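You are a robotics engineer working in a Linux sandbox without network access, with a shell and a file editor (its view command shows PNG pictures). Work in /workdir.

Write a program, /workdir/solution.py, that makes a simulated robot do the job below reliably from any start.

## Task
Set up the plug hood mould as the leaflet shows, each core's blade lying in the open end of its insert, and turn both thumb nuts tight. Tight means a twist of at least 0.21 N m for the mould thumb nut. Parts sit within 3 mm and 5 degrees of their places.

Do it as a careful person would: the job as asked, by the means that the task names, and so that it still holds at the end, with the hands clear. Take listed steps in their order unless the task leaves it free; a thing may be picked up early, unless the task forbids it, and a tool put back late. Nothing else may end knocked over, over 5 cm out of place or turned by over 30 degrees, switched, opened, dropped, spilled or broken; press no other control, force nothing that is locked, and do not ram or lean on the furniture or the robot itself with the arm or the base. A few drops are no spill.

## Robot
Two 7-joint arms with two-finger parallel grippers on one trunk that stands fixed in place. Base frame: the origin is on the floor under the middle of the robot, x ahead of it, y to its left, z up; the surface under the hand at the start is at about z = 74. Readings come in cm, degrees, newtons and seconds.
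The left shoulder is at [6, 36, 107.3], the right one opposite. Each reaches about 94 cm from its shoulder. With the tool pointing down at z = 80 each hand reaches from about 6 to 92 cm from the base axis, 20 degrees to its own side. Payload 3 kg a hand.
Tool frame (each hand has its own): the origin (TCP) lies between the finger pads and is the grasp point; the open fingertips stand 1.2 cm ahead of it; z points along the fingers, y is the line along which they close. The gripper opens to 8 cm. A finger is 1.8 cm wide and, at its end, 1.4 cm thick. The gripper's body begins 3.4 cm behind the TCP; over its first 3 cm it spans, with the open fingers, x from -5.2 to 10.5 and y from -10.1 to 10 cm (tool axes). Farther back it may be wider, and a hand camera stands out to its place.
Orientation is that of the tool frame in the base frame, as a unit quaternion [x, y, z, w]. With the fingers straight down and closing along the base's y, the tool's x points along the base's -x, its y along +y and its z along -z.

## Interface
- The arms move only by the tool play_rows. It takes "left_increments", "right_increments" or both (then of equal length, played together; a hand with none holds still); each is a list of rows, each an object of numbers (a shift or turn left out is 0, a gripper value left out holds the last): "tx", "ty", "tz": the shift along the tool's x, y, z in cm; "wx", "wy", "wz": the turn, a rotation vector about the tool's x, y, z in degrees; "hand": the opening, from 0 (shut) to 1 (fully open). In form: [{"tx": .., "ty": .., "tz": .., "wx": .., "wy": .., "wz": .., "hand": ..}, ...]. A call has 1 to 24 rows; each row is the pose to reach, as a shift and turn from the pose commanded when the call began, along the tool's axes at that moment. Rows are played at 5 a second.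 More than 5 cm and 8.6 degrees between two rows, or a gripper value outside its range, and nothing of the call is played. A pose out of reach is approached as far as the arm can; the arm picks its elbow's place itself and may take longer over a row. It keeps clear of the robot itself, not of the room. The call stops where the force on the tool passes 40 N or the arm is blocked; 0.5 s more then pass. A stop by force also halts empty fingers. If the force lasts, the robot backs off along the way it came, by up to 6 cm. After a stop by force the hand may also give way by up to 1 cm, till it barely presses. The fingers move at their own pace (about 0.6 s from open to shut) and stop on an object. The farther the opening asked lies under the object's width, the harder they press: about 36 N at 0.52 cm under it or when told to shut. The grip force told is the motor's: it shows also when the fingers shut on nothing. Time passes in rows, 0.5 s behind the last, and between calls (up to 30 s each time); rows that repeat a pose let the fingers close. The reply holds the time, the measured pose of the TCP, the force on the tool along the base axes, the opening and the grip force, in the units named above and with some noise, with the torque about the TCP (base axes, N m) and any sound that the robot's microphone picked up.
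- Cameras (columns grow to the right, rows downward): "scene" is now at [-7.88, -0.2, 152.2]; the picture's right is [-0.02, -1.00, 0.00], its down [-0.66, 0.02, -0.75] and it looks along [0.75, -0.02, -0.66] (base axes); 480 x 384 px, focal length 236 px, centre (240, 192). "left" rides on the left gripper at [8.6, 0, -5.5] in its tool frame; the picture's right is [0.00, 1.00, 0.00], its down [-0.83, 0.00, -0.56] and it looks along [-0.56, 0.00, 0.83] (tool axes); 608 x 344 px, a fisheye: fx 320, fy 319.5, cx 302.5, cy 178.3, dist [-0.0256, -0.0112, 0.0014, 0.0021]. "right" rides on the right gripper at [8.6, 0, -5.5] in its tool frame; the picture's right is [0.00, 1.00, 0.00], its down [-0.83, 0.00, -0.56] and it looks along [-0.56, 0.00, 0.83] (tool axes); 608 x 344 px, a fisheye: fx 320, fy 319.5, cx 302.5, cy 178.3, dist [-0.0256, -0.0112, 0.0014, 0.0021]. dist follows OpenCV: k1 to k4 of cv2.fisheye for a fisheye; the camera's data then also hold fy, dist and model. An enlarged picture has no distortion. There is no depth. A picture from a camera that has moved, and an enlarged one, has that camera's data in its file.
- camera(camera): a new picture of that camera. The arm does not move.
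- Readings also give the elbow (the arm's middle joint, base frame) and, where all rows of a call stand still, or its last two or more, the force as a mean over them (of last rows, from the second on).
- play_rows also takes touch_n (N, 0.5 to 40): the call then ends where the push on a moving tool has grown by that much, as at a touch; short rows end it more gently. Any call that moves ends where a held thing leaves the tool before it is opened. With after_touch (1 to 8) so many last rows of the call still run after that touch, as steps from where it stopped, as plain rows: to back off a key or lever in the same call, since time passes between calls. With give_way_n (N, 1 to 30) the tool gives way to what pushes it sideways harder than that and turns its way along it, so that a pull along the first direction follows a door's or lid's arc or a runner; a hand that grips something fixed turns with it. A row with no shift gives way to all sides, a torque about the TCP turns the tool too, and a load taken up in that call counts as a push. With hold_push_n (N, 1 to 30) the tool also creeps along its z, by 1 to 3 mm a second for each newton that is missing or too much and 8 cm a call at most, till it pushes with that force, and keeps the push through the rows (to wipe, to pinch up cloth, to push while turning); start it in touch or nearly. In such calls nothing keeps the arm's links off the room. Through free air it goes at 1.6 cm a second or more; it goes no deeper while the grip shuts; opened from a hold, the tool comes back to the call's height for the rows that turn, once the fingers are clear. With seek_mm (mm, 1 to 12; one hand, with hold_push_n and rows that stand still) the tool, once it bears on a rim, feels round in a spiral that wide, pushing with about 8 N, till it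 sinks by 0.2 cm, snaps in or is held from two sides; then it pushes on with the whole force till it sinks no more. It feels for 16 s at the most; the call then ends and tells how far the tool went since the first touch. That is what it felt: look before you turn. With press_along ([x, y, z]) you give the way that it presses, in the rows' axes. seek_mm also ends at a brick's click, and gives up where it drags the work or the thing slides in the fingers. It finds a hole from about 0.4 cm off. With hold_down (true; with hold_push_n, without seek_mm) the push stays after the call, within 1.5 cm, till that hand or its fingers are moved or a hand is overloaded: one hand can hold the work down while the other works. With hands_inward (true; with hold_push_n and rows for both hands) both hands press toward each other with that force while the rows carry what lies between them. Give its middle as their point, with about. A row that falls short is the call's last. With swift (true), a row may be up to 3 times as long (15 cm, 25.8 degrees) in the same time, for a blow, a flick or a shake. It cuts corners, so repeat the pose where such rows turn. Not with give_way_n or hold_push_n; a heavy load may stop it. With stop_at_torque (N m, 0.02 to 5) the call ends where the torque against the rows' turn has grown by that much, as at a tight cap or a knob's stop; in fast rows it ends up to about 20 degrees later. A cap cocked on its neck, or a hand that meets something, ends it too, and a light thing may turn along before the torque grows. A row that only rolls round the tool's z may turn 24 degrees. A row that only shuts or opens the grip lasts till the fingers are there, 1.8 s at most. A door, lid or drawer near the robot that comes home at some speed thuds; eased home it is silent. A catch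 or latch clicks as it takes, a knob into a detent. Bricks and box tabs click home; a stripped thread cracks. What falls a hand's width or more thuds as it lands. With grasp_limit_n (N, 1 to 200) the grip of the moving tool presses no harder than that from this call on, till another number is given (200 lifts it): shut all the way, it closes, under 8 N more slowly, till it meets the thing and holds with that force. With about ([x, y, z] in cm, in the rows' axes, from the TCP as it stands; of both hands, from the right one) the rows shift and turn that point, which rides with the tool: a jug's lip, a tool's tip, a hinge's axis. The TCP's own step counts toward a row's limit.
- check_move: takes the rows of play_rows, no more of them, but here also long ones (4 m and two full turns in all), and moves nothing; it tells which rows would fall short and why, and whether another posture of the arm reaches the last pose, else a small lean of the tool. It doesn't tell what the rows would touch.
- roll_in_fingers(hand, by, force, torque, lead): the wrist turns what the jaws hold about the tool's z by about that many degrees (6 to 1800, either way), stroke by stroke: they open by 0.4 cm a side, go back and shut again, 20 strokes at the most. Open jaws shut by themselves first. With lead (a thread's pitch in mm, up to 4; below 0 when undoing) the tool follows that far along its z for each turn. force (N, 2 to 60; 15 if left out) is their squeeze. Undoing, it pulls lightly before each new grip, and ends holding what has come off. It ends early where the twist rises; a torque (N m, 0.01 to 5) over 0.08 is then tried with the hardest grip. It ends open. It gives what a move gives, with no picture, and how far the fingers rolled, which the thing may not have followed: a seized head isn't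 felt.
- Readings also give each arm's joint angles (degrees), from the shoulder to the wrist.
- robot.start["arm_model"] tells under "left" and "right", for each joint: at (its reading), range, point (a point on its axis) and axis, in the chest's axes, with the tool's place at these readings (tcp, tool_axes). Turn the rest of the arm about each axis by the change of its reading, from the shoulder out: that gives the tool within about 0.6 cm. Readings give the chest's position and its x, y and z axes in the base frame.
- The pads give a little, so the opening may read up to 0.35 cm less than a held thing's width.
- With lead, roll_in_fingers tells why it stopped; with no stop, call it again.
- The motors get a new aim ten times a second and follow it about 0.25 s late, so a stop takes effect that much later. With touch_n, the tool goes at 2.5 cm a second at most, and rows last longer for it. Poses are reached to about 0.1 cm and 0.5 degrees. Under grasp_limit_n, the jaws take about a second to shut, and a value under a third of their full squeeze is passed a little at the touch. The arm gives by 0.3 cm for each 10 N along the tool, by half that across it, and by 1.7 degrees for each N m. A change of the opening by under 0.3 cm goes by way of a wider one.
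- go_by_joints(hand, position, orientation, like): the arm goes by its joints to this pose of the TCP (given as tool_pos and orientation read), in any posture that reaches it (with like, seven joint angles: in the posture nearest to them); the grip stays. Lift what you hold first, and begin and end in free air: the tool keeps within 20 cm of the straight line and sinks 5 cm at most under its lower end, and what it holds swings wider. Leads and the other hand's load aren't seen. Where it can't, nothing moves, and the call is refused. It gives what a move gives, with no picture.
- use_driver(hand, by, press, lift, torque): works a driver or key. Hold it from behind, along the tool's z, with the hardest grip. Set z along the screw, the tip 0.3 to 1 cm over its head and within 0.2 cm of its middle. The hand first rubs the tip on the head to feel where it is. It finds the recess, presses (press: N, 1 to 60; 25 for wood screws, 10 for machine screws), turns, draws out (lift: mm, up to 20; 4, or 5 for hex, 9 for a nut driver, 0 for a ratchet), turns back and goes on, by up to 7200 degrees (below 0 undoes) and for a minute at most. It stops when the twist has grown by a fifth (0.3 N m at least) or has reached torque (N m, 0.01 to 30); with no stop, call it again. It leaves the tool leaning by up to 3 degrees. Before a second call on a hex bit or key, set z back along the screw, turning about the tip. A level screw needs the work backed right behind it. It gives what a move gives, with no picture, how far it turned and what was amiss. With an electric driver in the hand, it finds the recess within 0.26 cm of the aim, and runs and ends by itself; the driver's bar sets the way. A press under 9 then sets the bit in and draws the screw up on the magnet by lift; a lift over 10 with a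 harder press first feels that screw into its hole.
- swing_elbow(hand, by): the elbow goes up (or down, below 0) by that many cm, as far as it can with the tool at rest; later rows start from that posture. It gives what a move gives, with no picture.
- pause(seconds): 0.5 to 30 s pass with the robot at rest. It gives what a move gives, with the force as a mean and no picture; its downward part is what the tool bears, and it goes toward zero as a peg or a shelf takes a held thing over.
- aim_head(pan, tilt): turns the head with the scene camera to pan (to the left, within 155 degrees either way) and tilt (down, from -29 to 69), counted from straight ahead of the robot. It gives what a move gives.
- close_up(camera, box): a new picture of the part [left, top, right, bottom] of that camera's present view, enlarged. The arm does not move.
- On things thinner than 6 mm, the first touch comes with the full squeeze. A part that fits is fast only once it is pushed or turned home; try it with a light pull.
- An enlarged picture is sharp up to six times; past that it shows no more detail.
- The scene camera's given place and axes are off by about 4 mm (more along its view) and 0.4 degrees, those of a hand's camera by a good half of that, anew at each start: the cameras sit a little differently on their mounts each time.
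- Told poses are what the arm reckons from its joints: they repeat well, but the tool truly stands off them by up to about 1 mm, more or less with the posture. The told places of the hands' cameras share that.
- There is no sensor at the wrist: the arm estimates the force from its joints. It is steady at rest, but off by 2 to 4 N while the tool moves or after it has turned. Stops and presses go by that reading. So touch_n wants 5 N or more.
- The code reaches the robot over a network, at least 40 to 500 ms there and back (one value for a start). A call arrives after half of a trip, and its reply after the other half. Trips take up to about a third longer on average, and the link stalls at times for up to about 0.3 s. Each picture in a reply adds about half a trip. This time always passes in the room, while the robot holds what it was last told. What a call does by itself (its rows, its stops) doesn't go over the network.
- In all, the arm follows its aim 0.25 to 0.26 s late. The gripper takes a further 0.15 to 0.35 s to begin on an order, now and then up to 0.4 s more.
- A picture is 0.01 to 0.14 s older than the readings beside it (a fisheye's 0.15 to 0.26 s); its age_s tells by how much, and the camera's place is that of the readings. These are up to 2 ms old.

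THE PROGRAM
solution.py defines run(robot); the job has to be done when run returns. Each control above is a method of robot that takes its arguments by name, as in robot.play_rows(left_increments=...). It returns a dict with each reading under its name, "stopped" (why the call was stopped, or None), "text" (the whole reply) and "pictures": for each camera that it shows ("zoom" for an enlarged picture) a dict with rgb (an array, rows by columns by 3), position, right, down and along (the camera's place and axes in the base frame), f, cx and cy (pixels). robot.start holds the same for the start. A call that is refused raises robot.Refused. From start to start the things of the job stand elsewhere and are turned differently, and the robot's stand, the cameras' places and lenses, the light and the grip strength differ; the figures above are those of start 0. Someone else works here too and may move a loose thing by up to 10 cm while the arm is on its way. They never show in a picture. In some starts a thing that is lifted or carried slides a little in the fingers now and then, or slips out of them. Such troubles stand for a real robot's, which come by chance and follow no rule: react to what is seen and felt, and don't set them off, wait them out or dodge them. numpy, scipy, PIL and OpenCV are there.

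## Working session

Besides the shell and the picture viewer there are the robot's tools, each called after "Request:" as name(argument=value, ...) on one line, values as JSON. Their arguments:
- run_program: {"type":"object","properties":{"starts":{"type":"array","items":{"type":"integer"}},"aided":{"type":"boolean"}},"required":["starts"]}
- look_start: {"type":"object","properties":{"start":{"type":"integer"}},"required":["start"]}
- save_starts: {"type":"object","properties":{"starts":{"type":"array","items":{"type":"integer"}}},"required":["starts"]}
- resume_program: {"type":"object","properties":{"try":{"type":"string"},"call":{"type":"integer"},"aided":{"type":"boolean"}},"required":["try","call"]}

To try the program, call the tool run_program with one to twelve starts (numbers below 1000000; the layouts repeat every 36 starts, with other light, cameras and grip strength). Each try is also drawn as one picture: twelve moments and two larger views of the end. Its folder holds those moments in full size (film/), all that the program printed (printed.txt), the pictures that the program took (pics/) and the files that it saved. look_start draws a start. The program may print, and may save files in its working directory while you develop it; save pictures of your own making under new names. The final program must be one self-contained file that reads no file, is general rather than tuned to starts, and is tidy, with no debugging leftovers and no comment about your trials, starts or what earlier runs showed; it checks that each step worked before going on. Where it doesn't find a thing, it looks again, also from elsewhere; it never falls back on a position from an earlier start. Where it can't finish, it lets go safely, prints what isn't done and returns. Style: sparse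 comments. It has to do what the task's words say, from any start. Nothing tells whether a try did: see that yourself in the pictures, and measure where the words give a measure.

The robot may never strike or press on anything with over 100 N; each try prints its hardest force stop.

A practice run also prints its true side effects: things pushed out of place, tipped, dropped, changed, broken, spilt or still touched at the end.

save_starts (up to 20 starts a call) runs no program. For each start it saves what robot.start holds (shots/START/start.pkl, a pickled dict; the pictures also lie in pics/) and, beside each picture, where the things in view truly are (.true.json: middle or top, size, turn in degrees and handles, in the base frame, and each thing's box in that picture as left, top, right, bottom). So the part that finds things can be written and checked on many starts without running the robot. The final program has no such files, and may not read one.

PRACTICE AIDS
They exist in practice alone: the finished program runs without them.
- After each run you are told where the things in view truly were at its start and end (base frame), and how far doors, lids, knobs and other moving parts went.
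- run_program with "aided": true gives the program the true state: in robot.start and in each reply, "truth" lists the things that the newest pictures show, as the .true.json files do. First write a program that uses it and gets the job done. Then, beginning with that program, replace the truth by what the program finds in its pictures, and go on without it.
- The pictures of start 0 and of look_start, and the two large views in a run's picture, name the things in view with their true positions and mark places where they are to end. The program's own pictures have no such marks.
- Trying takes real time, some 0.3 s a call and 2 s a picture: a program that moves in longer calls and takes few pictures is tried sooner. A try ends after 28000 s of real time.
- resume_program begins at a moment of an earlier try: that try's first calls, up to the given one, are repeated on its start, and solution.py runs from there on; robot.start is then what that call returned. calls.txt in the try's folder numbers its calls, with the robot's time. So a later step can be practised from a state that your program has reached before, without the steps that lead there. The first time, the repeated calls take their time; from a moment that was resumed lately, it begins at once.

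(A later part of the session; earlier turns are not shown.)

```bash
cd /workdir && cat src/c_vision.py src/d_find.py
```

```text
# ---------------------------------------------------------------- seeing

def told_pose(picture):
    u, _, vt = np.linalg.svd(np.stack([picture["right"], picture["down"], picture["along"]], 1))
    pose = shift(*picture["position"])
    pose[:3, :3] = u @ vt
    return pose


class View:
    """An undistorted picture. mend turns the camera's told pose into its true one."""

    def __init__(self, picture, mend=np.eye(4)):
        self.rgb = np.asarray(picture["rgb"], np.float32)
        self.tone = cv2.GaussianBlur(np.sqrt(self.rgb + 6), (0, 0), 0.8)
        self.size = np.array(self.rgb.shape[1::-1])
        self.focal, self.centre = picture["f"], np.array([picture["cx"], picture["cy"]]) - 0.5
        self.told = told_pose(picture)
        self.pose = self.told @ mend
        self.reliefs = {}

    @property
    def eye(self):
        return self.pose[:3, 3]

    def pixels(self, local):
        return self.centre + self.focal * local[..., :2] / np.maximum(local[..., 2:], 0.5)

    def project(self, points):
        return self.pixels(carry(inverse(self.pose), points))

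    def contains(self, pixels, border=3):
        return ((pixels > border) & (pixels < self.size - 1 - border)).all(-1)

    def scale(self, point):
        return self.focal / max((point - self.eye) @ self.pose[:3, 2], 3)

    def relief(self, shrink):
        """For each of eight directions, how plain an edge of that direction is near each pixel."""
        if shrink not in self.reliefs:
            tone = self.tone[:self.size[1] // shrink * shrink, :self.size[0] // shrink * shrink]
            tone = cv2.resize(tone, None, fx=1 / shrink, fy=1 / shrink, interpolation=cv2.INTER_AREA)
            gx, gy = cv2.Sobel(tone, -1, 1, 0) / 8, cv2.Sobel(tone, -1, 0, 1) / 8
            xx, xy, yy = (gx * gx).sum(2), (gx * gy).sum(2), (gy * gy).sum(2)
            strength, direction = (xx + yy) / (xx + yy + 0.07), np.arctan2(2 * xy, xx - yy)
            maps = []
            for k in range(8):
                fitting = (255 * strength * np.maximum(np.cos(direction - k * np.pi / 4), 0) ** 2).astype(np.uint8)
                near = cv2.dilate(fitting, np.ones((3, 3), np.uint8))
                maps.append(np.maximum(near, cv2.dilate(near, np.ones((3, 3), np.uint8)) // 2))
                maps[-1][[0, -1]] = maps[-1][:, [0, -1]] = 50
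            self.reliefs[shrink] = np.stack(maps)
        return self.reliefs[shrink]

    def slopes(self, pixels, normals, reach):
        """The edge strength along each normal, at half-pixel steps within reach."""
        steps = np.arange(-np.ceil(reach) - 1, np.ceil(reach) + 1.01, 0.5)
        profile = 0
        for side in (-1.5, 0, 1.5):
            at = (pixels + side * normals[:, ::-1] * (1, -1))[:, None] + steps[:, None] * normals[:, None]
            profile = profile + sample(self.tone, at) / 3
        return steps[1:-1], np.linalg.norm(profile[:, 2:] - profile[:, :-2], axis=2)

    def edges(self, pixels, normals, reach):
        """The offset and strength of the likeliest edge along each normal."""
        steps, slope = self.slopes(pixels, normals, reach)
        inner = slope[:, 1:-1]
        peaks = np.where((inner >= slope[:, 2:]) & (inner > slope[:, :-2]), inner / (1 + inner / 2), 0)
        rows, best = np.arange(len(slope)), (peaks * np.exp(-(steps[1:-1] / reach) ** 2)).argmax(1)
        a, b, c = (slope[rows, best + k] for k in range(3))
        between = np.clip(0.25 * (a - c) / np.minimum(a - 2 * b + c, -1e-6), -0.5, 0.5)
        return steps[best + 1] + between, np.where(peaks[rows, best] > 0, b, 0)


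def sample(image, at):
    return cv2.remap(image, at.astype(np.float32), None, cv2.INTER_LINEAR, borderMode=cv2.BORDER_REPLICATE)


def stitch(pictures):
    """One picture from overlapping enlargements by a camera at rest, their exposures evened out."""
    focal, (height, width) = pictures[0]["f"], pictures[0]["rgb"].shape[:2]
    starts = np.array([(-p["cx"] / p["f"], -p["cy"] / p["f"]) for p in pictures]) * focal
    corner = starts.min(0)
    size = (starts.max(0) - corner + (width, height)).astype(int)
    total, weight = np.zeros((size[1], size[0], 3), np.float32), np.zeros((size[1], size[0]), np.float32)
    fade = np.outer(*[np.minimum(np.minimum(np.arange(n), np.arange(n)[::-1]) + 0.1, 16) for n in (height, width)])
    for picture, start in zip(pictures, starts):
        warp = np.c_[np.eye(2) * focal / picture["f"], start - corner]
        tile = cv2.warpAffine(np.asarray(picture["rgb"], np.float32), warp, tuple(size), flags=cv2.INTER_CUBIC,
                              borderMode=cv2.BORDER_REPLICATE)
        share = cv2.warpAffine(fade.astype(np.float32), warp, tuple(size))
        both = (share > 1) & (weight > 1)
        if both.any():
            tile *= (total[both] / weight[both, None]).mean(0) / tile[both].mean(0)
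        total += tile * share[..., None]
        weight += share
    return dict(pictures[0], rgb=np.maximum(total / (weight[..., None] + 1e-6), 0), cx=-corner[0], cy=-corner[1])


def traced(view, shape, seen, blockers=()):
    """The visible edges of a shape whose pose in the camera frame is seen: points, pixels, normals, lengths, fine."""
    points, tangents, fine = shape.outline(inverse(seen)[:3, 3])
    pixels = view.pixels(carry(seen, points))
    keep = view.contains(pixels) & (carry(seen, points)[:, 2] > 2)
    placed = carry(view.pose @ seen, points)
    for thing in blockers:
        keep[keep] = ~thing.hides(placed[keep], view.eye)
    points, tangents, pixels = points[keep], tangents[keep], pixels[keep]
    along = (view.pixels(carry(seen, points + 0.01 * tangents)) - pixels) / 0.01
    lengths = shape.spacing * np.linalg.norm(along, axis=1) * carry(seen, points)[:, 2] / view.focal
    return points, pixels, unit(along)[:, ::-1] * (1, -1), lengths, fine[keep]


def adjust(model, spread, reaches, start=None):
    """Fits edges. model(x) lists (view, shape, pose in the camera frame, blockers); spread is how far x may stray."""
    spread = np.asarray(spread, float)
    x = np.zeros(len(spread)) if start is None else np.array(start, float)
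    for reach in reaches:
        matches = []
        for view, shape, seen, blockers in model(x):
            points, pixels, normals, _, _ = traced(view, shape, seen, blockers)
            if len(points) < 5:
                matches.append(None)
                continue
            scale = view.focal / carry(seen, points)[:, 2].mean()
            span = max(reach * scale, 1.5)
            offset, strength = view.edges(pixels, normals, span)
            trust = np.clip((strength - 0.1) / 0.3, 0, 1) / (1 + (offset / (0.4 * span)) ** 2)
            weight = np.sqrt(trust * min(1, 3 * shape.radius / len(points))) / np.hypot(0.3, 0.015 * scale)
            matches.append((points, pixels + offset[:, None] * normals, normals * weight[:, None]))

        def misfit(y):
            return np.concatenate([((view.pixels(carry(seen, m[0])) - m[1]) * m[2]).sum(1)
                                   for (view, _, seen, _), m in zip(model(y), matches) if m] + [y / spread])

        now = misfit(x)
        slopes = np.stack([(misfit(x + 1e-4 * e) - now) / 1e-4 for e in np.eye(len(x))], 1)
        x = x - np.linalg.lstsq(slopes, now, rcond=None)[0]
    return x


def support(view, thing, blockers=()):
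    """The share of the thing's outline that the picture shows, and the length of edges that the thing explains."""
    _, pixels, normals, lengths, fine = traced(view, thing.shape, inverse(view.pose) @ thing.pose, blockers)
    if len(pixels) < 12:
        return np.zeros(2)
    slack = max(0.9, 0.06 * view.scale(thing.middle))
    offset, strength = view.edges(pixels, normals, 1.5 * slack)
    at, along = pixels + offset[:, None] * normals, normals[:, ::-1] * (1, -1)
    across = np.linalg.norm(sample(view.tone, (at + along)[None]) - sample(view.tone, (at - along)[None]), axis=2)[0] / 2
    shown = strength ** 2 / (strength ** 2 + 0.04 + 8 * across ** 2) * np.exp(-0.5 * (offset / slack) ** 2)
    weight = np.where(fine, 0.3, 1.0) * lengths
    return np.array([shown @ weight / (weight.sum() + 0.4), (shown - 0.22) @ lengths])


def colour(view, thing):
    """The thing's hue, its saturation, and its brightness against the surroundings."""
    rgb = np.median(sample(view.rgb, view.project(carry(thing.pose, thing.shape.skin))[None])[0], axis=0)
    a = np.linspace(0, 2 * np.pi, 24, endpoint=False)
    around = sample(view.rgb, view.project(thing.middle + 3.5 * np.c_[np.cos(a), np.sin(a), 0 * a])[None])[0]
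    hue, saturation, value = cv2.cvtColor(rgb[None, None].astype(np.float32), cv2.COLOR_RGB2HSV)[0, 0]
    return hue, saturation, value / (np.median(around.max(1)) + 1)


def ramp(value, bad, good):
    return float(np.clip((value - bad) / (good - bad), 0, 1))


def colour_match(view, thing):
    if thing.kind not in PARTS:
        return 1.0
    hue, saturation, brightness = colour(view, thing)
    if thing.kind in ("brass insert", "thumb nut"):
        return 0.4 + 0.6 * ramp(hue, 24, 31) * ramp(hue, 80, 65) * max(ramp(saturation, 0.52, 0.64), ramp(hue, 42, 48))
    if thing.kind == "copper insert":
        return 0.4 + 0.6 * ramp(hue, 33, 27) * ramp(saturation, 0.35, 0.55)
    black = thing.kind in ("slim core", "sprue bush")
    fit = ramp(brightness, 0.85, 0.5) if black else ramp(brightness, 0.25, 0.5) * ramp(saturation, 0.7, 0.56)
    return 1 - (1 - fit) * (0.6 if view.scale(thing.middle) < 22 else 0.15)  # from close by, the shape tells more


def sweep(view, kind, poses, moves, step, count=1):
    """Tries every pose with every shift, step apart. Gives the few best as things."""
    shape = SHAPES[kind]
    middle = carry(poses[len(poses) // 2], shape.middle) - UP * max(shape.middle[2] - 2.2, 0)
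    shrink = max(1, int(round(view.scale(middle) * step / 2.6)))
    maps = view.relief(shrink)
    _, height, width = maps.shape
    moves = moves[view.contains(view.project(middle + moves))]
    if not len(moves):
        return []
    slides = np.round((view.project(middle + moves) - view.project(middle)) / shrink).astype(np.int32)
    best, which = np.zeros(len(slides)), np.zeros(len(slides), int)
    for i, pose in enumerate(poses):
        seen = inverse(view.pose) @ pose
        points, tangents = shape.sketch(inverse(seen)[:3, 3])
        pixels = view.pixels(carry(seen, points))
        along = view.pixels(carry(seen, points + 0.01 * tangents)) - pixels
        layer = np.round(np.arctan2(-along[:, 0], along[:, 1]) * 8 / np.pi).astype(np.int32) % 8
        u, v = np.round((pixels + 0.5) / shrink - 0.5).astype(np.int32).T
        index = np.clip(v[:, None] + slides[:, 1], 0, height - 1) * width + np.clip(u[:, None] + slides[:, 0], 0, width - 1)
        score = maps.take(index + (layer * height * width)[:, None]).sum(0, dtype=np.int32) / (255 * max(len(u), 1))
        which[score > best] = i
        best = np.maximum(best, score)
    found = []
    while len(found) < count and best.max() > 0:
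        i = best.argmax()
        found.append(Thing(kind, shift(*moves[i]) @ poses[which[i]], best[i]))
        best[np.linalg.norm(moves - moves[i], axis=1) < 0.8] = 0
    return found


def sweep_around(view, kind, attitudes, centre, span, step=0.25, count=1):
    ticks = np.arange(-round(span / step), round(span / step) + 1) * step
    return sweep(view, kind, [shift(*centre) @ attitude for attitude in attitudes], grid(ticks, ticks, [0]), step, count)


def attitudes_of(kind, rest=("x", 0)):
    base = turn(*rest)
    if kind in ROUND and abs(base[2, 2]) > 0.99:
        yaws = [0]
    elif kind in ("top plate", "bolster"):
        yaws = np.arange(-90, 90, 2)
    elif kind in RESTS:
        yaws = np.arange(0, 360, 7.5)
    else:
        yaws = np.arange(-6, 7, 2)
    return [resting(kind, turn("z", yaw) @ base) for yaw in yaws]


def settle(views, thing, blockers=(), reaches=(0.35, 0.2, 0.12, 0.08), rise=0.02, lean=0.002):
    """Refines the pose of a thing at rest and scores it."""
    middle = thing.middle

    def moved(x):
        return about(middle, twist(x)) @ thing.pose

    blockers = [b for b in blockers if any(in_line(view.eye, thing, b) for view in views)]
    x = adjust(lambda x: [(view, thing.shape, inverse(view.pose) @ moved(x), blockers) for view in views],
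               [0.5, 0.5, rise, lean, lean, 0.15], reaches)
    result = Thing(thing.kind, moved(x))
    result.score, result.evidence = np.mean([support(v, result, blockers) * colour_match(v, result) for v in views], 0)
    return result


def in_line(eye, thing, other):
    """Whether other may hide some of thing."""
    way = thing.middle - eye
    t = np.clip((other.middle - eye) @ way / (way @ way), 0, 1)
    return np.linalg.norm(eye + t * way - other.middle) < thing.shape.radius + other.shape.radius


# ---------------------------------------------------------------- searching

COARSE = (0.5, 0.35, 0.25, 0.15, 0.1)


def best_of(things, count):
    return sorted(things, key=lambda thing: -thing.score)[:count]


def scan(view, kind, attitudes, centre, half, step=0.25):
    """Likely places within a rectangle on a level surface."""
    cell = min(24 * step, max(half))
    cells = grid(*[(np.arange(np.ceil(h / cell)) - (np.ceil(h / cell) - 1) / 2) * 2 * cell for h in half], [0])
    found = [thing for at in cells for thing in sweep_around(view, kind, attitudes, centre + at, cell, step, 3)]
    return [thing for thing in found if (np.abs(thing.middle - centre)[:2] < np.add(half, 0.3)).all()]


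def find_fixture(view, kind, yaws, centre, half, known=(), least=0.33, **freedom):
    attitudes = [turn("z", yaw) for yaw in yaws]
    rough = clear_of(known, best_of(scan(view, kind, attitudes, centre, half, 0.5), 30), 3)
    nearer = [thing for r in rough for thing in sweep_around(view, kind, attitudes, r.pose[:3, 3], 2.5, count=2)]
    found = best_of([settle([view], thing, reaches=COARSE, **freedom) for thing in best_of(nearer, 4)], 1)
    return found[0] if found and found[0].score > least else None


def find_leaflets(view, bolster):
    """The leaflets are the white sheets that lean back behind the work."""
    white = cv2.morphologyEx(view.rgb.min(2), cv2.MORPH_CLOSE, np.ones((5, 5)))
    white /= np.percentile(white, 97)
    slope, across, up = turn("y", 30), np.linspace(-20, 20, 14), np.linspace(0.5, 12, 7)
    inside = carry(slope, np.vstack([grid([0], across, [0.35]), grid([0], [-20.65, 20.65], up)]))
    outside = np.vstack([grid([-0.5], across, [0]), carry(slope, grid([0], [-21.35, 21.35], up))])
    places = grid(np.arange(12, 42, 0.4), np.arange(-75, 40, 0.4), [0])
    inner, outer = (sample(white, view.project(carry(bolster.pose, places[:, None] + p))) for p in (inside, outside))
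    contrast, found = np.clip((inner - outer) / 0.15, -1, 1).mean(1) * np.median(inner, axis=1), []
    while contrast.max() > 0.36 and len(found) < 2:
        place = places[contrast.argmax()]
        found.append(settle([view], Thing("leaflet", bolster.pose @ shift(*place)), reaches=(1.2, 0.8) + COARSE))
        contrast[np.abs(places[:, 1] - place[1]) < 42] = 0
    return found


def overlap(a, b):
    if np.linalg.norm(a.middle - b.middle) > a.shape.radius + b.shape.radius:
        return False
    return any(one.gap(carry(other.pose, np.vstack([other.shape.points, other.shape.skin])), 0) < -0.25
               for one, other in ((a, b), (b, a)))


def clear_of(known, things, count=None):
    return list(itertools.islice((thing for thing in things if not any(overlap(thing, other) for other in known)), count))


def reversals(things):
    """An insert or a lying pin has much the same outline both ways round."""
    return [Thing(t.kind, about(t.middle, turn("z", 180)) @ t.pose) for t in things
            if t.score > 0.25 and ("insert" in t.kind or t.kind == "guide pin" and 45 < t.tilt < 135)]


def pin_score(view, pin, known):
    """Two edges of something else go on beyond the pin's ends, and lack the sheen of a lying pin between them."""
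    echo = max(support(view, Thing(pin.kind, pin.pose @ shift(z=z)), known)[0] for z in (-3, 3))
    axes = unit(np.cross(pin.pose[:3, 2], pin.middle - view.eye)), pin.pose[:3, 2]
    patch = view.project(pin.middle + grid(np.linspace(-0.33, 0.33, 7), np.linspace(-1.2, 1.2, 9)) @ axes)
    sheen = np.ptp(np.median(sample(view.tone, patch.reshape(7, 9, 2)).mean(2), axis=1))
    return (pin.score + 0.1 - 0.7 * echo) * (0.6 + 0.4 * ramp(sheen, 0.6, 1.5) if 45 < pin.tilt < 135 else 1)


def candidates(view, kind, rests, centre, half, known, count=8):
    """Fitted guesses for a part on a level surface, clear of the known things."""
    found = []
    for rest in rests:
        rough = best_of(scan(view, kind, attitudes_of(kind, rest), centre, half), 60)
        for thing in rough:
            thing.score *= colour_match(view, thing)
        found += [settle([view], thing, known) for thing in clear_of(known, best_of(rough, 60), count)]
    found += [settle([view], thing, known) for thing in reversals(found)]
    for pin in found if kind == "guide pin" else ():
        pin.score = pin_score(view, pin, known)
    return found


def choose(found, wanted, eye, least=0.3):
    """The most plausible of the guesses: none in another's place, and no more of a kind than are wanted."""
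    def clash(a, b):
        alike = abs(a.shape.radius - b.shape.radius) < 3
        return overlap(a, b) or alike and np.linalg.norm(np.cross(a.middle - b.middle, unit(a.middle - eye))) < 0.9

    chosen = []
    for thing in sorted(found, key=lambda t: -t.evidence * t.score * (1 if t.tilt < 10 else 0.7)):
        if (thing.score > least and sum(other.kind == thing.kind for other in chosen) < wanted[thing.kind]
                and not any(clash(thing, other) for other in chosen)):
            chosen.append(thing)
    return chosen


def calibrate(views, sightings, bolster, mount_spread, bolster_spread):
    """The error of a camera's mount and the bolster's pose, from views and where each of them put the bolster."""
    spread, corners = np.r_[mount_spread, bolster_spread], bolster.shape.corners[:8]

    def model(x):
        return [(view, bolster.shape, inverse(view.told @ twist(x[:6])) @ bolster.pose @ twist(x[6:]), ()) for view in views]

    def misfit(x):
        return np.concatenate([(view.pixels(carry(seen, corners)) - view.project(carry(sighting.pose, corners))).ravel()
                               for (view, _, seen, _), sighting in zip(model(x), sightings)] + [3 * x / spread])

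    x = adjust(model, spread, (0.25, 0.15, 0.1, 0.07), least_squares(misfit, np.zeros(12), x_scale=spread).x)
    return twist(x[:6]), Thing("bolster", bolster.pose @ twist(x[6:]))
```

```bash
cd /workdir && cat src/e_arm.py src/z_dev.py tools/lib.py
```

```text
# ---------------------------------------------------------------- arms

def hull_points(boxes, spacing):
    clouds = []
    for box in np.reshape(boxes, (-1, 3, 2)):
        points = grid(*[np.linspace(a, b, int(np.ceil((b - a) / spacing)) + 1) for a, b in box])
        clouds.append(points[(np.isclose(points, box[:, 0]) | np.isclose(points, box[:, 1])).any(1)])
    return np.vstack(clouds)


DOWN = turn("y", 180)
FINGER = hull_points([-0.9, 0.9, 0, 1, -3.4, 1.2], 0.35)
FINGER[:, 1] *= np.interp(FINGER[:, 2], [-2.3, -0.55, 1.2], [2.6, 1.5, 1.42])
HAND = np.vstack([hull_points([[-2, 2, -10.1, 10.1, -10.7, -3.4], [-5.2, -2, -1.6, 1.6, -8, -4.2], [2, 8, -1.2, 1.2, -10, -7.2],
                               [-3.3, 3.3, 4, 9.3, -14, -10.5], [0, 0, -10.3, -4.5, -12.3, -11.4]], 0.9),
                  carry(shift(9.2, 0, -6.6) @ turn("y", -34), hull_points([-1.42, 1.42] * 3, 0.75)),
                  *[carry(turn("z", angle), grid([4.6], [0], range(-27, -10))) for angle in range(0, 360, 12)]])
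LINK_RADIUS = 5.9
ROW_KEYS = ("tx", "ty", "tz", "wx", "wy", "wz")
SHAPES["palm"] = Shape().box(-2.1, 2.1, -10.1, 10.1, -10, -3.3, edges=False)
SHAPES["finger"] = Shape().solid(FINGER[FINGER[:, 2] > -0.6]).solid(FINGER[FINGER[:, 2] < -0.4])


def fingers(opening):
    one = FINGER + (0, opening / 2, 0)
    return np.vstack([one, one * (1, -1, 1)])


def between(start, end, stride, degrees=8.0, roll=None):
    """Evenly spaced poses up to end. roll says roughly how far the tool turns about its z on the way."""
    step = inverse(start) @ end
    lean = swing(UP, step[:3, 2])
    spin = heading(twist(np.r_[0, 0, 0, -lean]) @ step)
    if roll is not None:
        spin = roll + wrap(spin - roll)
    angle = abs(spin) + np.degrees(np.linalg.norm(lean))
    count = int(np.ceil(max(np.linalg.norm(step[:3, 3]) / stride, angle / degrees, 1e-6)))
    return [start @ twist(np.r_[step[:3, 3], lean] * t) @ turn("z", spin * t) for t in np.arange(1, count + 1) / count]


class Arm:
    def __init__(self, robot, side):
        self.robot, self.side, self.sign = robot, side, 1 if side == "left" else -1
        self.reading, self.mend, self.offset = robot.start, np.eye(4), np.zeros(3)
        self.lag = np.eye(4)  # from the measured pose to the commanded one, from which rows count
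        self.mount = inverse(self.pose) @ told_pose(robot.start["pictures"][side])
        self.lens = robot.start["pictures"][side]
        model, chest = robot.start["arm_model"][side], shift(*robot.start["chest position"])
        chest[:3, :3] = np.transpose(robot.start["chest axes"])
        self.pivots, self.axes = carry(chest, model["point"]), unit(np.array(model["axis"]) @ chest[:3, :3].T)
        self.zero, self.tool = np.radians(model["at"]), self.pose
        self.low, self.high = np.radians(np.transpose(model["range"]) + [[5], [-5]])
        self.low[3] = np.radians(41)  # the arm is straight before the elbow reaches its stop
        self.home = shift(36, 48 * self.sign, 106) @ DOWN

    @property
    def pose(self):
        pose = shift(*self.reading[self.side + "_tool_pos"] + self.offset)
        pose[:3, :3] = Rotation.from_quat(self.reading[self.side + "_orientation"]).as_matrix()
        return pose

    @property
    def opening(self):
        return self.reading[self.side + "_gripper_width"]

    @property
    def squeeze(self):
        return self.reading[self.side + "_gripper_force"]

    @property
    def jaws(self):
        sides = [self.pose @ turn("z", angle) @ shift(y=self.opening / 2) for angle in (0, 180)]
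        return [Thing("palm", self.pose)] + [Thing("finger", pose) for pose in sides]

    @property
    def joints(self):
        return np.radians(self.reading[self.side + "_joint angles"])

    def chain(self, joints):
        frames = [np.eye(4)]
        for pivot, axis, angle in zip(self.pivots, self.axes, joints - self.zero):
            motion = twist([0, 0, 0, *axis * angle])
            motion[:3, 3] = pivot - motion[:3, :3] @ pivot
            frames.append(frames[-1] @ motion)
        turns, places = np.array(frames[:7])[:, :3, :3], np.array(frames[:7])[:, :3, 3]
        return frames[7] @ self.tool, (turns @ self.pivots[..., None])[..., 0] + places, (turns @ self.axes[..., None])[..., 0]

    def reaches(self, poses):
        """A quick test: whether the wrist can be near enough to the shoulder."""
        way = poses[..., :3, 3] - 20.7 * poses[..., :3, 2] - self.pivots[0]
        along = (way * poses[..., :3, 2]).sum(-1)
        return np.hypot(along, np.sqrt((way ** 2).sum(-1) - along ** 2) - 8.8) < 71.5

    def posture(self, pose, joints=None):
        """Joint angles that reach the pose, or None: those that follow from the given ones, else with the elbow up."""
        way = pose[:3, 3] - 20.7 * pose[:3, 2] - self.pivots[0]
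        if not self.reaches(pose):
            return None
        following = joints is not None
        if not following:
            bearing = np.degrees(np.arctan2(way[1], way[0]))
            yaw = heading(twist(np.r_[0, 0, 0, swing(pose[:3, 2], -UP)]) @ pose @ DOWN)
            out = np.hypot(*way[:2]) - 55
            joints = np.radians([-self.sign * bearing, 20 + 1.4 * out, 0, 125 - 2 * out, 0, 35,
                                 wrap(self.sign * (yaw - bearing) + 45) - 45])
        ease = np.ones(7) if following else np.array([1, 1, 0.25, 1, 0.6, 1, 1])
        for _ in range(16):
            tool, pivots, axes = self.chain(joints)
            error = np.r_[(pose[:3, 3] - tool[:3, 3]) / 30, cv2.Rodrigues(pose[:3, :3] @ tool[:3, :3].T)[0].ravel()]
            if np.linalg.norm(error) < 0.004:
                return joints if following or abs(joints[2]) < 1.3 else None
            rates = np.c_[np.cross(axes, tool[:3, 3] - pivots) / 30, axes].T * ease
            step = ease * (rates.T @ np.linalg.solve(rates @ rates.T + 2e-4 * np.eye(6), error))
            joints = np.clip(joints + step / max(1, 2.5 * np.abs(step).max()), self.low, self.high)
            if following:
                ease[(joints == self.low) | (joints == self.high)] = 0.03
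        return None

    def strain(self, joints):
        margin = np.degrees(np.minimum(joints - self.low, self.high - joints))
        return np.maximum(1 - margin / 25, 0).sum() * 0.5 + 0.3 * (joints[2] ** 2 + 0.3 * joints[4] ** 2)

    def links(self, joints):
        """Centres of balls that cover the wrist and the forearm."""
        tool, pivots, axes = self.chain(joints)
        wrist, elbow, bulge = pivots[4], pivots[3], -7.5 * self.sign * axes[5]
        return np.vstack([0.6 * wrist + 0.4 * carry(tool, (0, 0, -20.7)), np.linspace(wrist, elbow, 10),
                          np.linspace(wrist + bulge, (wrist + elbow + bulge) / 2, 5)])

    def read(self, reading):
        self.reading, self.lag = reading, np.eye(4)
        return reading["stopped"]

    def send(self, steps, opening=None, **options):
        grip = {} if opening is None else {"hand": float(min(opening / 8, 1))}
        rows = [dict(zip(ROW_KEYS, np.r_[step[:3], np.degrees(step[3:])].tolist()), **grip) for step in steps]
        aim = self.pose @ self.lag @ twist(steps[-1])
        stopped = self.read(self.robot.play_rows(**{self.side + "_increments": rows}, **options))
        lag, way = untwist(inverse(self.pose) @ aim), unit(steps[-1][:3] - steps[0][:3])
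        if stopped:
            lag[:3] -= way * (lag[:3] @ way)
        if np.linalg.norm(lag[:3]) < 0.3 and np.linalg.norm(lag[3:]) < 0.02:
            self.lag = twist(0.85 * lag)
        return stopped

    def play(self, poses, opening=None, **options):
        """Follows the poses. Returns why it stopped short, or None."""
        for first in range(0, len(poses), 20):
            origin = inverse(self.pose @ self.lag)
            if self.send([untwist(origin @ pose) for pose in poses[first:first + 20]], opening, **options):
                return self.reading["stopped"]
        return None

    def rest(self):
        self.send(np.zeros((3, 6)))

    def raise_elbow(self):
        if abs(np.sin(self.joints[1]) * np.sin(self.joints[2])) > 0.36:
            self.read(self.robot.swing_elbow(hand=self.side, by=20))

    def unwind(self):
        self.read(self.robot.go_by_joints(hand=self.side, position=self.home[:3, 3].tolist(), orientation=[0, 1, 0, 0],
                                          like=np.degrees(self.posture(self.home)).tolist()))

    def glide(self, goal, stride=1.5):
        stopped = self.play(between(self.pose, goal, stride) + [goal])
        if stopped:
            raise Setback(stopped)

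    def feel(self, goal, stride, force=7):
        """Moves toward the goal until it meets something."""
        return self.play(between(self.pose, goal, stride), touch_n=force)

    def lower(self, goal, within):
        """Feels its way straight down onto the goal. Gives how far short it stops."""
        for _ in range(2):
            short = self.pose[2, 3] - goal[2, 3]
            if short > within:
                self.play([shift(z=z) @ goal for z in np.arange(short - 0.04, -0.26, -0.12)], touch_n=7)
        return self.pose[2, 3] - goal[2, 3]

    def set_opening(self, opening):
        for _ in range(3):
            if not self.send(np.zeros((1, 6)), opening):
                return

    def roll(self, degrees, opening, stride=23.9):
        angles = np.linspace(0, degrees, int(abs(degrees) / stride) + 2)
        if self.send([untwist(turn("z", angle)) for angle in angles], opening):
            raise Setback(self.reading["stopped"])

    def roll_to_middle(self):
        """The roll about the tool's z that brings the last joint to the middle of its range."""
        return self.sign * np.degrees(self.joints[6] - (self.low[6] + self.high[6]) / 2)

    def turn_until(self, torque):
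        """Screws on for a turn at the most. Tells whether the twist rose to the torque."""
        stopped = self.read(self.robot.roll_in_fingers(hand=self.side, by=360, force=60, torque=torque, lead=10 * THREAD_PITCH))
        return "twist" in (stopped or "")

    def facing(self, point, distance, yaw, pitch):
        """The pose of the tool in which its camera looks at the point."""
        attitude = turn("z", yaw) @ DOWN @ turn("y", pitch)
        return shift(*point - carry(attitude @ self.mount, UP * distance)) @ attitude

    def look(self, point, span):
        """An enlarged view of what lies within span of the point."""
        local = carry(inverse(self.pose @ self.mount), point)
        size = np.array(self.lens["rgb"].shape[1::-1])
        centre = unit(local[:2]) * self.lens["f"] * np.radians(angle_between(local, UP)) + (self.lens["cx"], self.lens["cy"])
        wide = np.clip(self.lens["f"] * span / max(local[2], 1), 60, 280)
        centre = np.clip(centre, (wide, 30), size - (wide, 30))
        half = np.minimum(wide, np.minimum(centre, size - centre))
        picture = self.robot.close_up(camera=self.side, box=np.r_[centre - half, centre + half].tolist())["pictures"]["zoom"]
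        return View(dict(picture, position=picture["position"] + self.offset), self.mend)


# ================================================================ development only
import pickle, time, os, traceback
np.set_printoptions(precision=2, suppress=True, linewidth=220)
_S = dict(call=0, n=0, log=[], job=None)


def _out(*a, **k):
    with open("trace.txt", "a") as f:
        _print(*a, file=f)


def _versus(a):
    T = [t for t in _S.get("truth") or [] if a.kind in PARTS and a.kind.split()[0] in t["name"] and "block" not in t["name"] and "rod" not in t["name"]]
    if not T:
        return ""
    t = min(T, key=lambda t: np.linalg.norm(a.middle - t["centre"]))
    d = a.middle - t["centre"]
    h = 0 if a.kind in ROUND or a.tilt > 20 else wrap(heading(a.pose) - t["yaw"] - 90)
    h = (h + 90) % 180 - 90 if a.kind == "top plate" else h
    return " {%s%.2f %.2f %.2f h%.0f T%.0f}" % ("WRONG " * bool(np.linalg.norm(d) > .6 or abs(h) > 12 or abs(a.tilt - t["tilt"]) > 12), *d, h, t["tilt"])


def _fmt(a):
    if isinstance(a, Thing):
        return "%s%s h%.0f t%.0f s%.2f e%.1f" % (a.kind, np.round(a.middle, 2), heading(a.pose), a.tilt, a.score, a.evidence) + _versus(a)
    if isinstance(a, Move):
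        return "Move(%s c%.2f w%.1f hc%.1f open%.1f/%.1f pick y%.0f l%.0f end y%.0f l%.0f%s)" % (
            a.arm.side, a.cost, a.hold.width, a.hold.cost, a.opening, a.release, heading(a.pick @ DOWN), lean_of(a.pick),
            heading(a.target @ a.hold.pose @ DOWN), lean_of(a.target @ a.hold.pose), " " + a.way.upper() + " sl%.0f" % (2 * np.degrees(untwist(a.hold.slant)[3])) + " at%s" % np.round(carry(a.hold.pose, UP * PAD), 2))
    if isinstance(a, Seat):
        return "%s@%.1f" % (a.kind, a.pose[1, 3])
    if isinstance(a, Arm):
        return a.side
    if isinstance(a, (float, np.floating)):
        return "%.3f" % a
    if isinstance(a, (list, tuple)):
        return "[" + "; ".join(map(_fmt, a)) + "]"
    if isinstance(a, np.ndarray) and a.shape == (4, 4):
        return str(untwist(a) * [1, 1, 1, 57.3, 57.3, 57.3])
    return "{..}" if isinstance(a, (dict, View)) else str(a)


_print = print


def note(*args, view=None, things=()):
    tag = ""
    if view is not None:
        im = (255 * (np.clip(view.rgb[:, :, ::-1], 0, 255) / 255.) ** .7).astype(np.uint8).copy()
        for i, t in enumerate(things):
            for u in np.round(traced(view, t.shape, inverse(view.pose) @ t.pose)[1]).astype(int):
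                im[u[1]:u[1] + 1 + (view.size[0] < 700), u[0]:u[0] + 1 + (view.size[0] < 700)] = (0, 255, 0) if i == 0 or len(things) > 3 else (0, 0, 255)
        _S["n"] += 1
        tag = "v%03d_%03d_%s.jpg" % (_S["call"], _S["n"], args[0])
        cv2.putText(im, tag[:-4], (4, 20), 0, .7, (0, 255, 255), 2)
        cv2.imwrite(tag, im)
    _out("#%d" % _S["call"], *map(_fmt, args), tag, flush=True)


def _trace(cls, name):
    f = getattr(cls, name)

    def g(self, *a, **k):
        t0 = time.process_time()
        try:
            r = f(self, *a, **k)
        except Setback as e:
            note("!!", name, *a, "SETBACK:", e)
            raise
        note(name, *a, "->", r, "(%.1fs)" % (time.process_time() - t0))
        return r
    setattr(cls, name, g)


for _n in "plan inspect calibrate_hand search set_down draw_near tighten recover".split():
    if hasattr(Job, _n):
        _trace(Job, _n)
_install = Job.install


def _install_saved(self, seat):
    pickle.dump(dict(mend=[a.mend for a in self.arms], offset=[a.offset for a in self.arms], head=self.head_mend, level=self.level, bolster=self.bolster.pose,
                     fixtures=[(t.kind, t.pose) for t in self.fixtures], loose=[(t.kind, t.pose, t.score) for t in self.loose],
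                     done=len(self.done), active=self.active and self.active.side), open("state_%03d.pkl" % _S["call"], "wb"))
    note("=====", seat)
    return _install(self, seat)


Job.install = _install_saved
_choose = choose
_look = Arm.look


def _look_kept(self, *a, **k):
    _S["view"] = _look(self, *a, **k)
    return _S["view"]


Arm.look = _look_kept


def choose(found, wanted, eye, *a, **k):
    r = _choose(found, wanted, eye, *a, **k)
    if "view" in _S and np.allclose(eye, _S["view"].eye):
        note("look", sorted(found, key=lambda t: -t.evidence * t.score)[:3], view=_S["view"], things=r[:1])
    else:
        note("found", r)
    return r


class _Spy:
    def __init__(self, robot):
        self._r, self.start, self.Refused = robot, robot.start, robot.Refused

    def __getattr__(self, name):
        def call(**k):
            _S["call"] += 1
            r = getattr(self._r, name)(**k)
            if r.get("truth"):
                _S["truth"] = r["truth"] + (_S.get("truth", []) if k.get("camera") == "scene" and _S["log"][-1][1].get("camera") == "scene" else [])
            _S["log"].append((name, k, {a: b for a, b in r.items() if a != "pictures"},
                              {c: {a: b for a, b in p.items() if a != "rgb"} for c, p in (r.get("pictures") or {}).items()}))
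            side = k.get("hand") or next((s for s in ("left", "right") if s + "_increments" in k), None)
            if side and side + "_tool_pos" in r:
                rows = k.get(side + "_increments", [{}])
                _out("   .%d %s %s n%d %s t%.0f" % (_S["call"], name[:4], side[0], len(rows), {a: b for a, b in k.items() if "incr" not in a and a != "hand"} or "", r["time_s"]),
                      r[side + "_tool_pos"], "F", r[side + "_contact_force"], "w", r[side + "_gripper_width"], r[side + "_gripper_force"],
                      "q", np.round(r[side + "_joint angles"]).astype(int).tolist(), r["stopped"] or "", flush=True)
            return r
        return call


_run = run


def print(*a):
    _out(*a)
    _print("#%d" % _S["call"], " ".join(map(str, a)).replace("Setback with the ", "")[:1500 if "Trace" in str(a[0]) else 90])


def run(robot):
    spy = _Spy(robot)
    if RESUME:
        st = pickle.loads(RESUME)
        spy.start = st["start"]

        def begin(self):
            _S["job"] = self
            for a, m, o in zip(self.arms, st["mend"], st.get("offset", np.zeros((2, 3)))):
                a.mend, a.reading, a.offset = m, robot.start, o
            self.head_mend, self.level, self.bolster = st["head"], st["level"], Thing("bolster", st["bolster"])
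            self.fixtures, self.loose = [Thing(*t) for t in st["fixtures"]], [Thing(*t) for t in st["loose"]]
            self.done, self.active = SEATS[:st["done"]], next((a for a in self.arms if a.side == st["active"]), None)
        Job.begin = begin
        _S["call"] = RESUME_CALL
    t0 = time.time()
    try:
        _run(spy)
    except Exception:
        print(traceback.format_exc())
    print("END calls", _S["call"], "cpu %.0f real %.0f" % (time.process_time(), time.time() - t0))
    pickle.dump((spy.start, _S["log"]), open("log.pkl", "wb"))
import pickle,sys,time,glob,json
sys.path.insert(0,'/workdir/tools')
for _f in sorted(glob.glob('/workdir/src/[a-y]_*.py')): exec(compile(open(_f).read(),_f,'exec'))
from mont import mont
from layouts import truth
np.set_printoptions(precision=2,suppress=True,linewidth=200)
NAMES={'brass cavity insert':'brass insert','copper cavity insert':'copper insert','wide core pin':'wide core','slim core pin':'slim core','guide pin':'guide pin','mould top plate':'top plate','sprue bush':'sprue bush','mould thumb nut':'thumb nut'}
def true_things(s):
    return [(NAMES[t['name']],np.array(t['centre']),t['yaw']+90,t['tilt']) for t in truth(s%36) if t['name'] in NAMES]
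def true_bolster(s):
    T=truth(s%36)
    for n,d in(('mould bolster',(0,0)),('guide rod',(9.5,-32.9)),('return spring',(3,-32.9)),('nylon spacer',(-3,-32.9))):
        c=[t['centre'] for t in T if t['name']==n]
        if c: c=max(c,key=lambda c:c[1]); return np.array([c[0]-d[0],c[1]-d[1],74.])
def draw(view,things,im=None,col=(0,255,0),label=True):
    if im is None: im=(255*(np.clip(view.rgb[:,:,::-1],0,255)/255.)**.75).astype(np.uint8).copy()
    for t in things:
        for u in np.round(traced(view,t.shape,inverse(view.pose)@t.pose)[1]).astype(int): im[u[1],u[0]]=col
        u=view.project(t.middle).astype(int)
        if label: cv2.putText(im,'%s %.2f'%(t.kind[:5],t.score),(int(u[0])-25,int(u[1])-22),0,0.4,(0,255,255),1)
    return im
def old_mosaic(s):
    V=pickle.load(open(f'/workdir/runs/008_start{s}/survey.pkl','rb')); I=[p['rgb'].astype(np.float32) for p in V]
    def g(a,b): return np.median((a.sum(1)+1)/(b.sum(1)+1))
    I[1]*=g(I[4][0],I[1][-1]); I[0]*=g(I[1][:,0],I[0][:,-1]); I[2]*=g(I[1][:,-1],I[2][:,0]); I[3]*=g(I[4][:,0],I[3][:,-1]); I[5]*=g(I[4][:,-1],I[5][:,0])
    return dict(V[0],rgb=np.vstack([np.hstack(I[:3]),np.hstack(I[3:])]))
def note(*a,**k): pass
exec(open('/workdir/src/z_dev.py').read().split('_print = print')[0])
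class FakeRobot:
    Refused=RuntimeError
    def __init__(s,n): s.start=pickle.load(open(f'/workdir/shots/{n}/start.pkl','rb'))
def true_job(s):
    j=Job(FakeRobot(s)); B=true_bolster(s); j.bolster=Thing('bolster',shift(*B))
    j.fixtures=[Thing(k,shift(*B+(x,y,0))) for k,x,y in(('leaflet',25,0),('leaflet',25.2,-58.7),('pin block',15,19.7),('bush block',14.5,-19.7),('rack',7,-35.7))]
    for k,c,yaw,tilt in true_things(s):
        j.loose.append(Thing(k,shift(c[0],c[1],74)@resting(k,turn('z',yaw)@turn('y',90 if tilt>45 else 0))))
    return j
def restore(run,call):
    """Job as it was at the last saved state before call, with the readings of that call."""
    start,log=pickle.load(open(f'/workdir/runs/{run}/log.pkl','rb'))
    r=FakeRobot(0); r.start=start; j=Job(r)
    f=[f for f in sorted(glob.glob(f'/workdir/runs/{run}/state_*.pkl')) if int(f[-7:-4])<=call][-1]; st=pickle.load(open(f,'rb'))
    for a,m,o in zip(j.arms,st['mend'],st.get('offset',np.zeros((2,3)))):
        a.mend=m; a.offset=o; a.reading=[l[2] for l in log[:call] if 'left_tool_pos' in l[2]][-1]
    j.head_mend,j.level,j.bolster=st['head'],st['level'],Thing('bolster',st['bolster'])
    j.fixtures,j.loose=[Thing(*t) for t in st['fixtures']],[Thing(*t) for t in st['loose']]
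    j.done,j.active=SEATS[:st['done']],next((a for a in j.arms if a.side==st['active']),None); j.log=log
    return j
_LOGS={}
def runlog(run):
    if run not in _LOGS: _LOGS[run]=pickle.load(open(f'/workdir/runs/{run}/log.pkl','rb'))[1]
    return _LOGS[run]
def picture(run,call):
    log=runlog(run); n=sum('zoom' in l[3] for l in log[:call])
    f=sorted(glob.glob(f'/workdir/runs/{run}/pics/*_zoom.png'),key=lambda f:int(f.split('/')[-1].split('_')[0]))[n-1]
    return dict(log[call-1][3]['zoom'],rgb=cv2.imread(f)[:,:,::-1])
```

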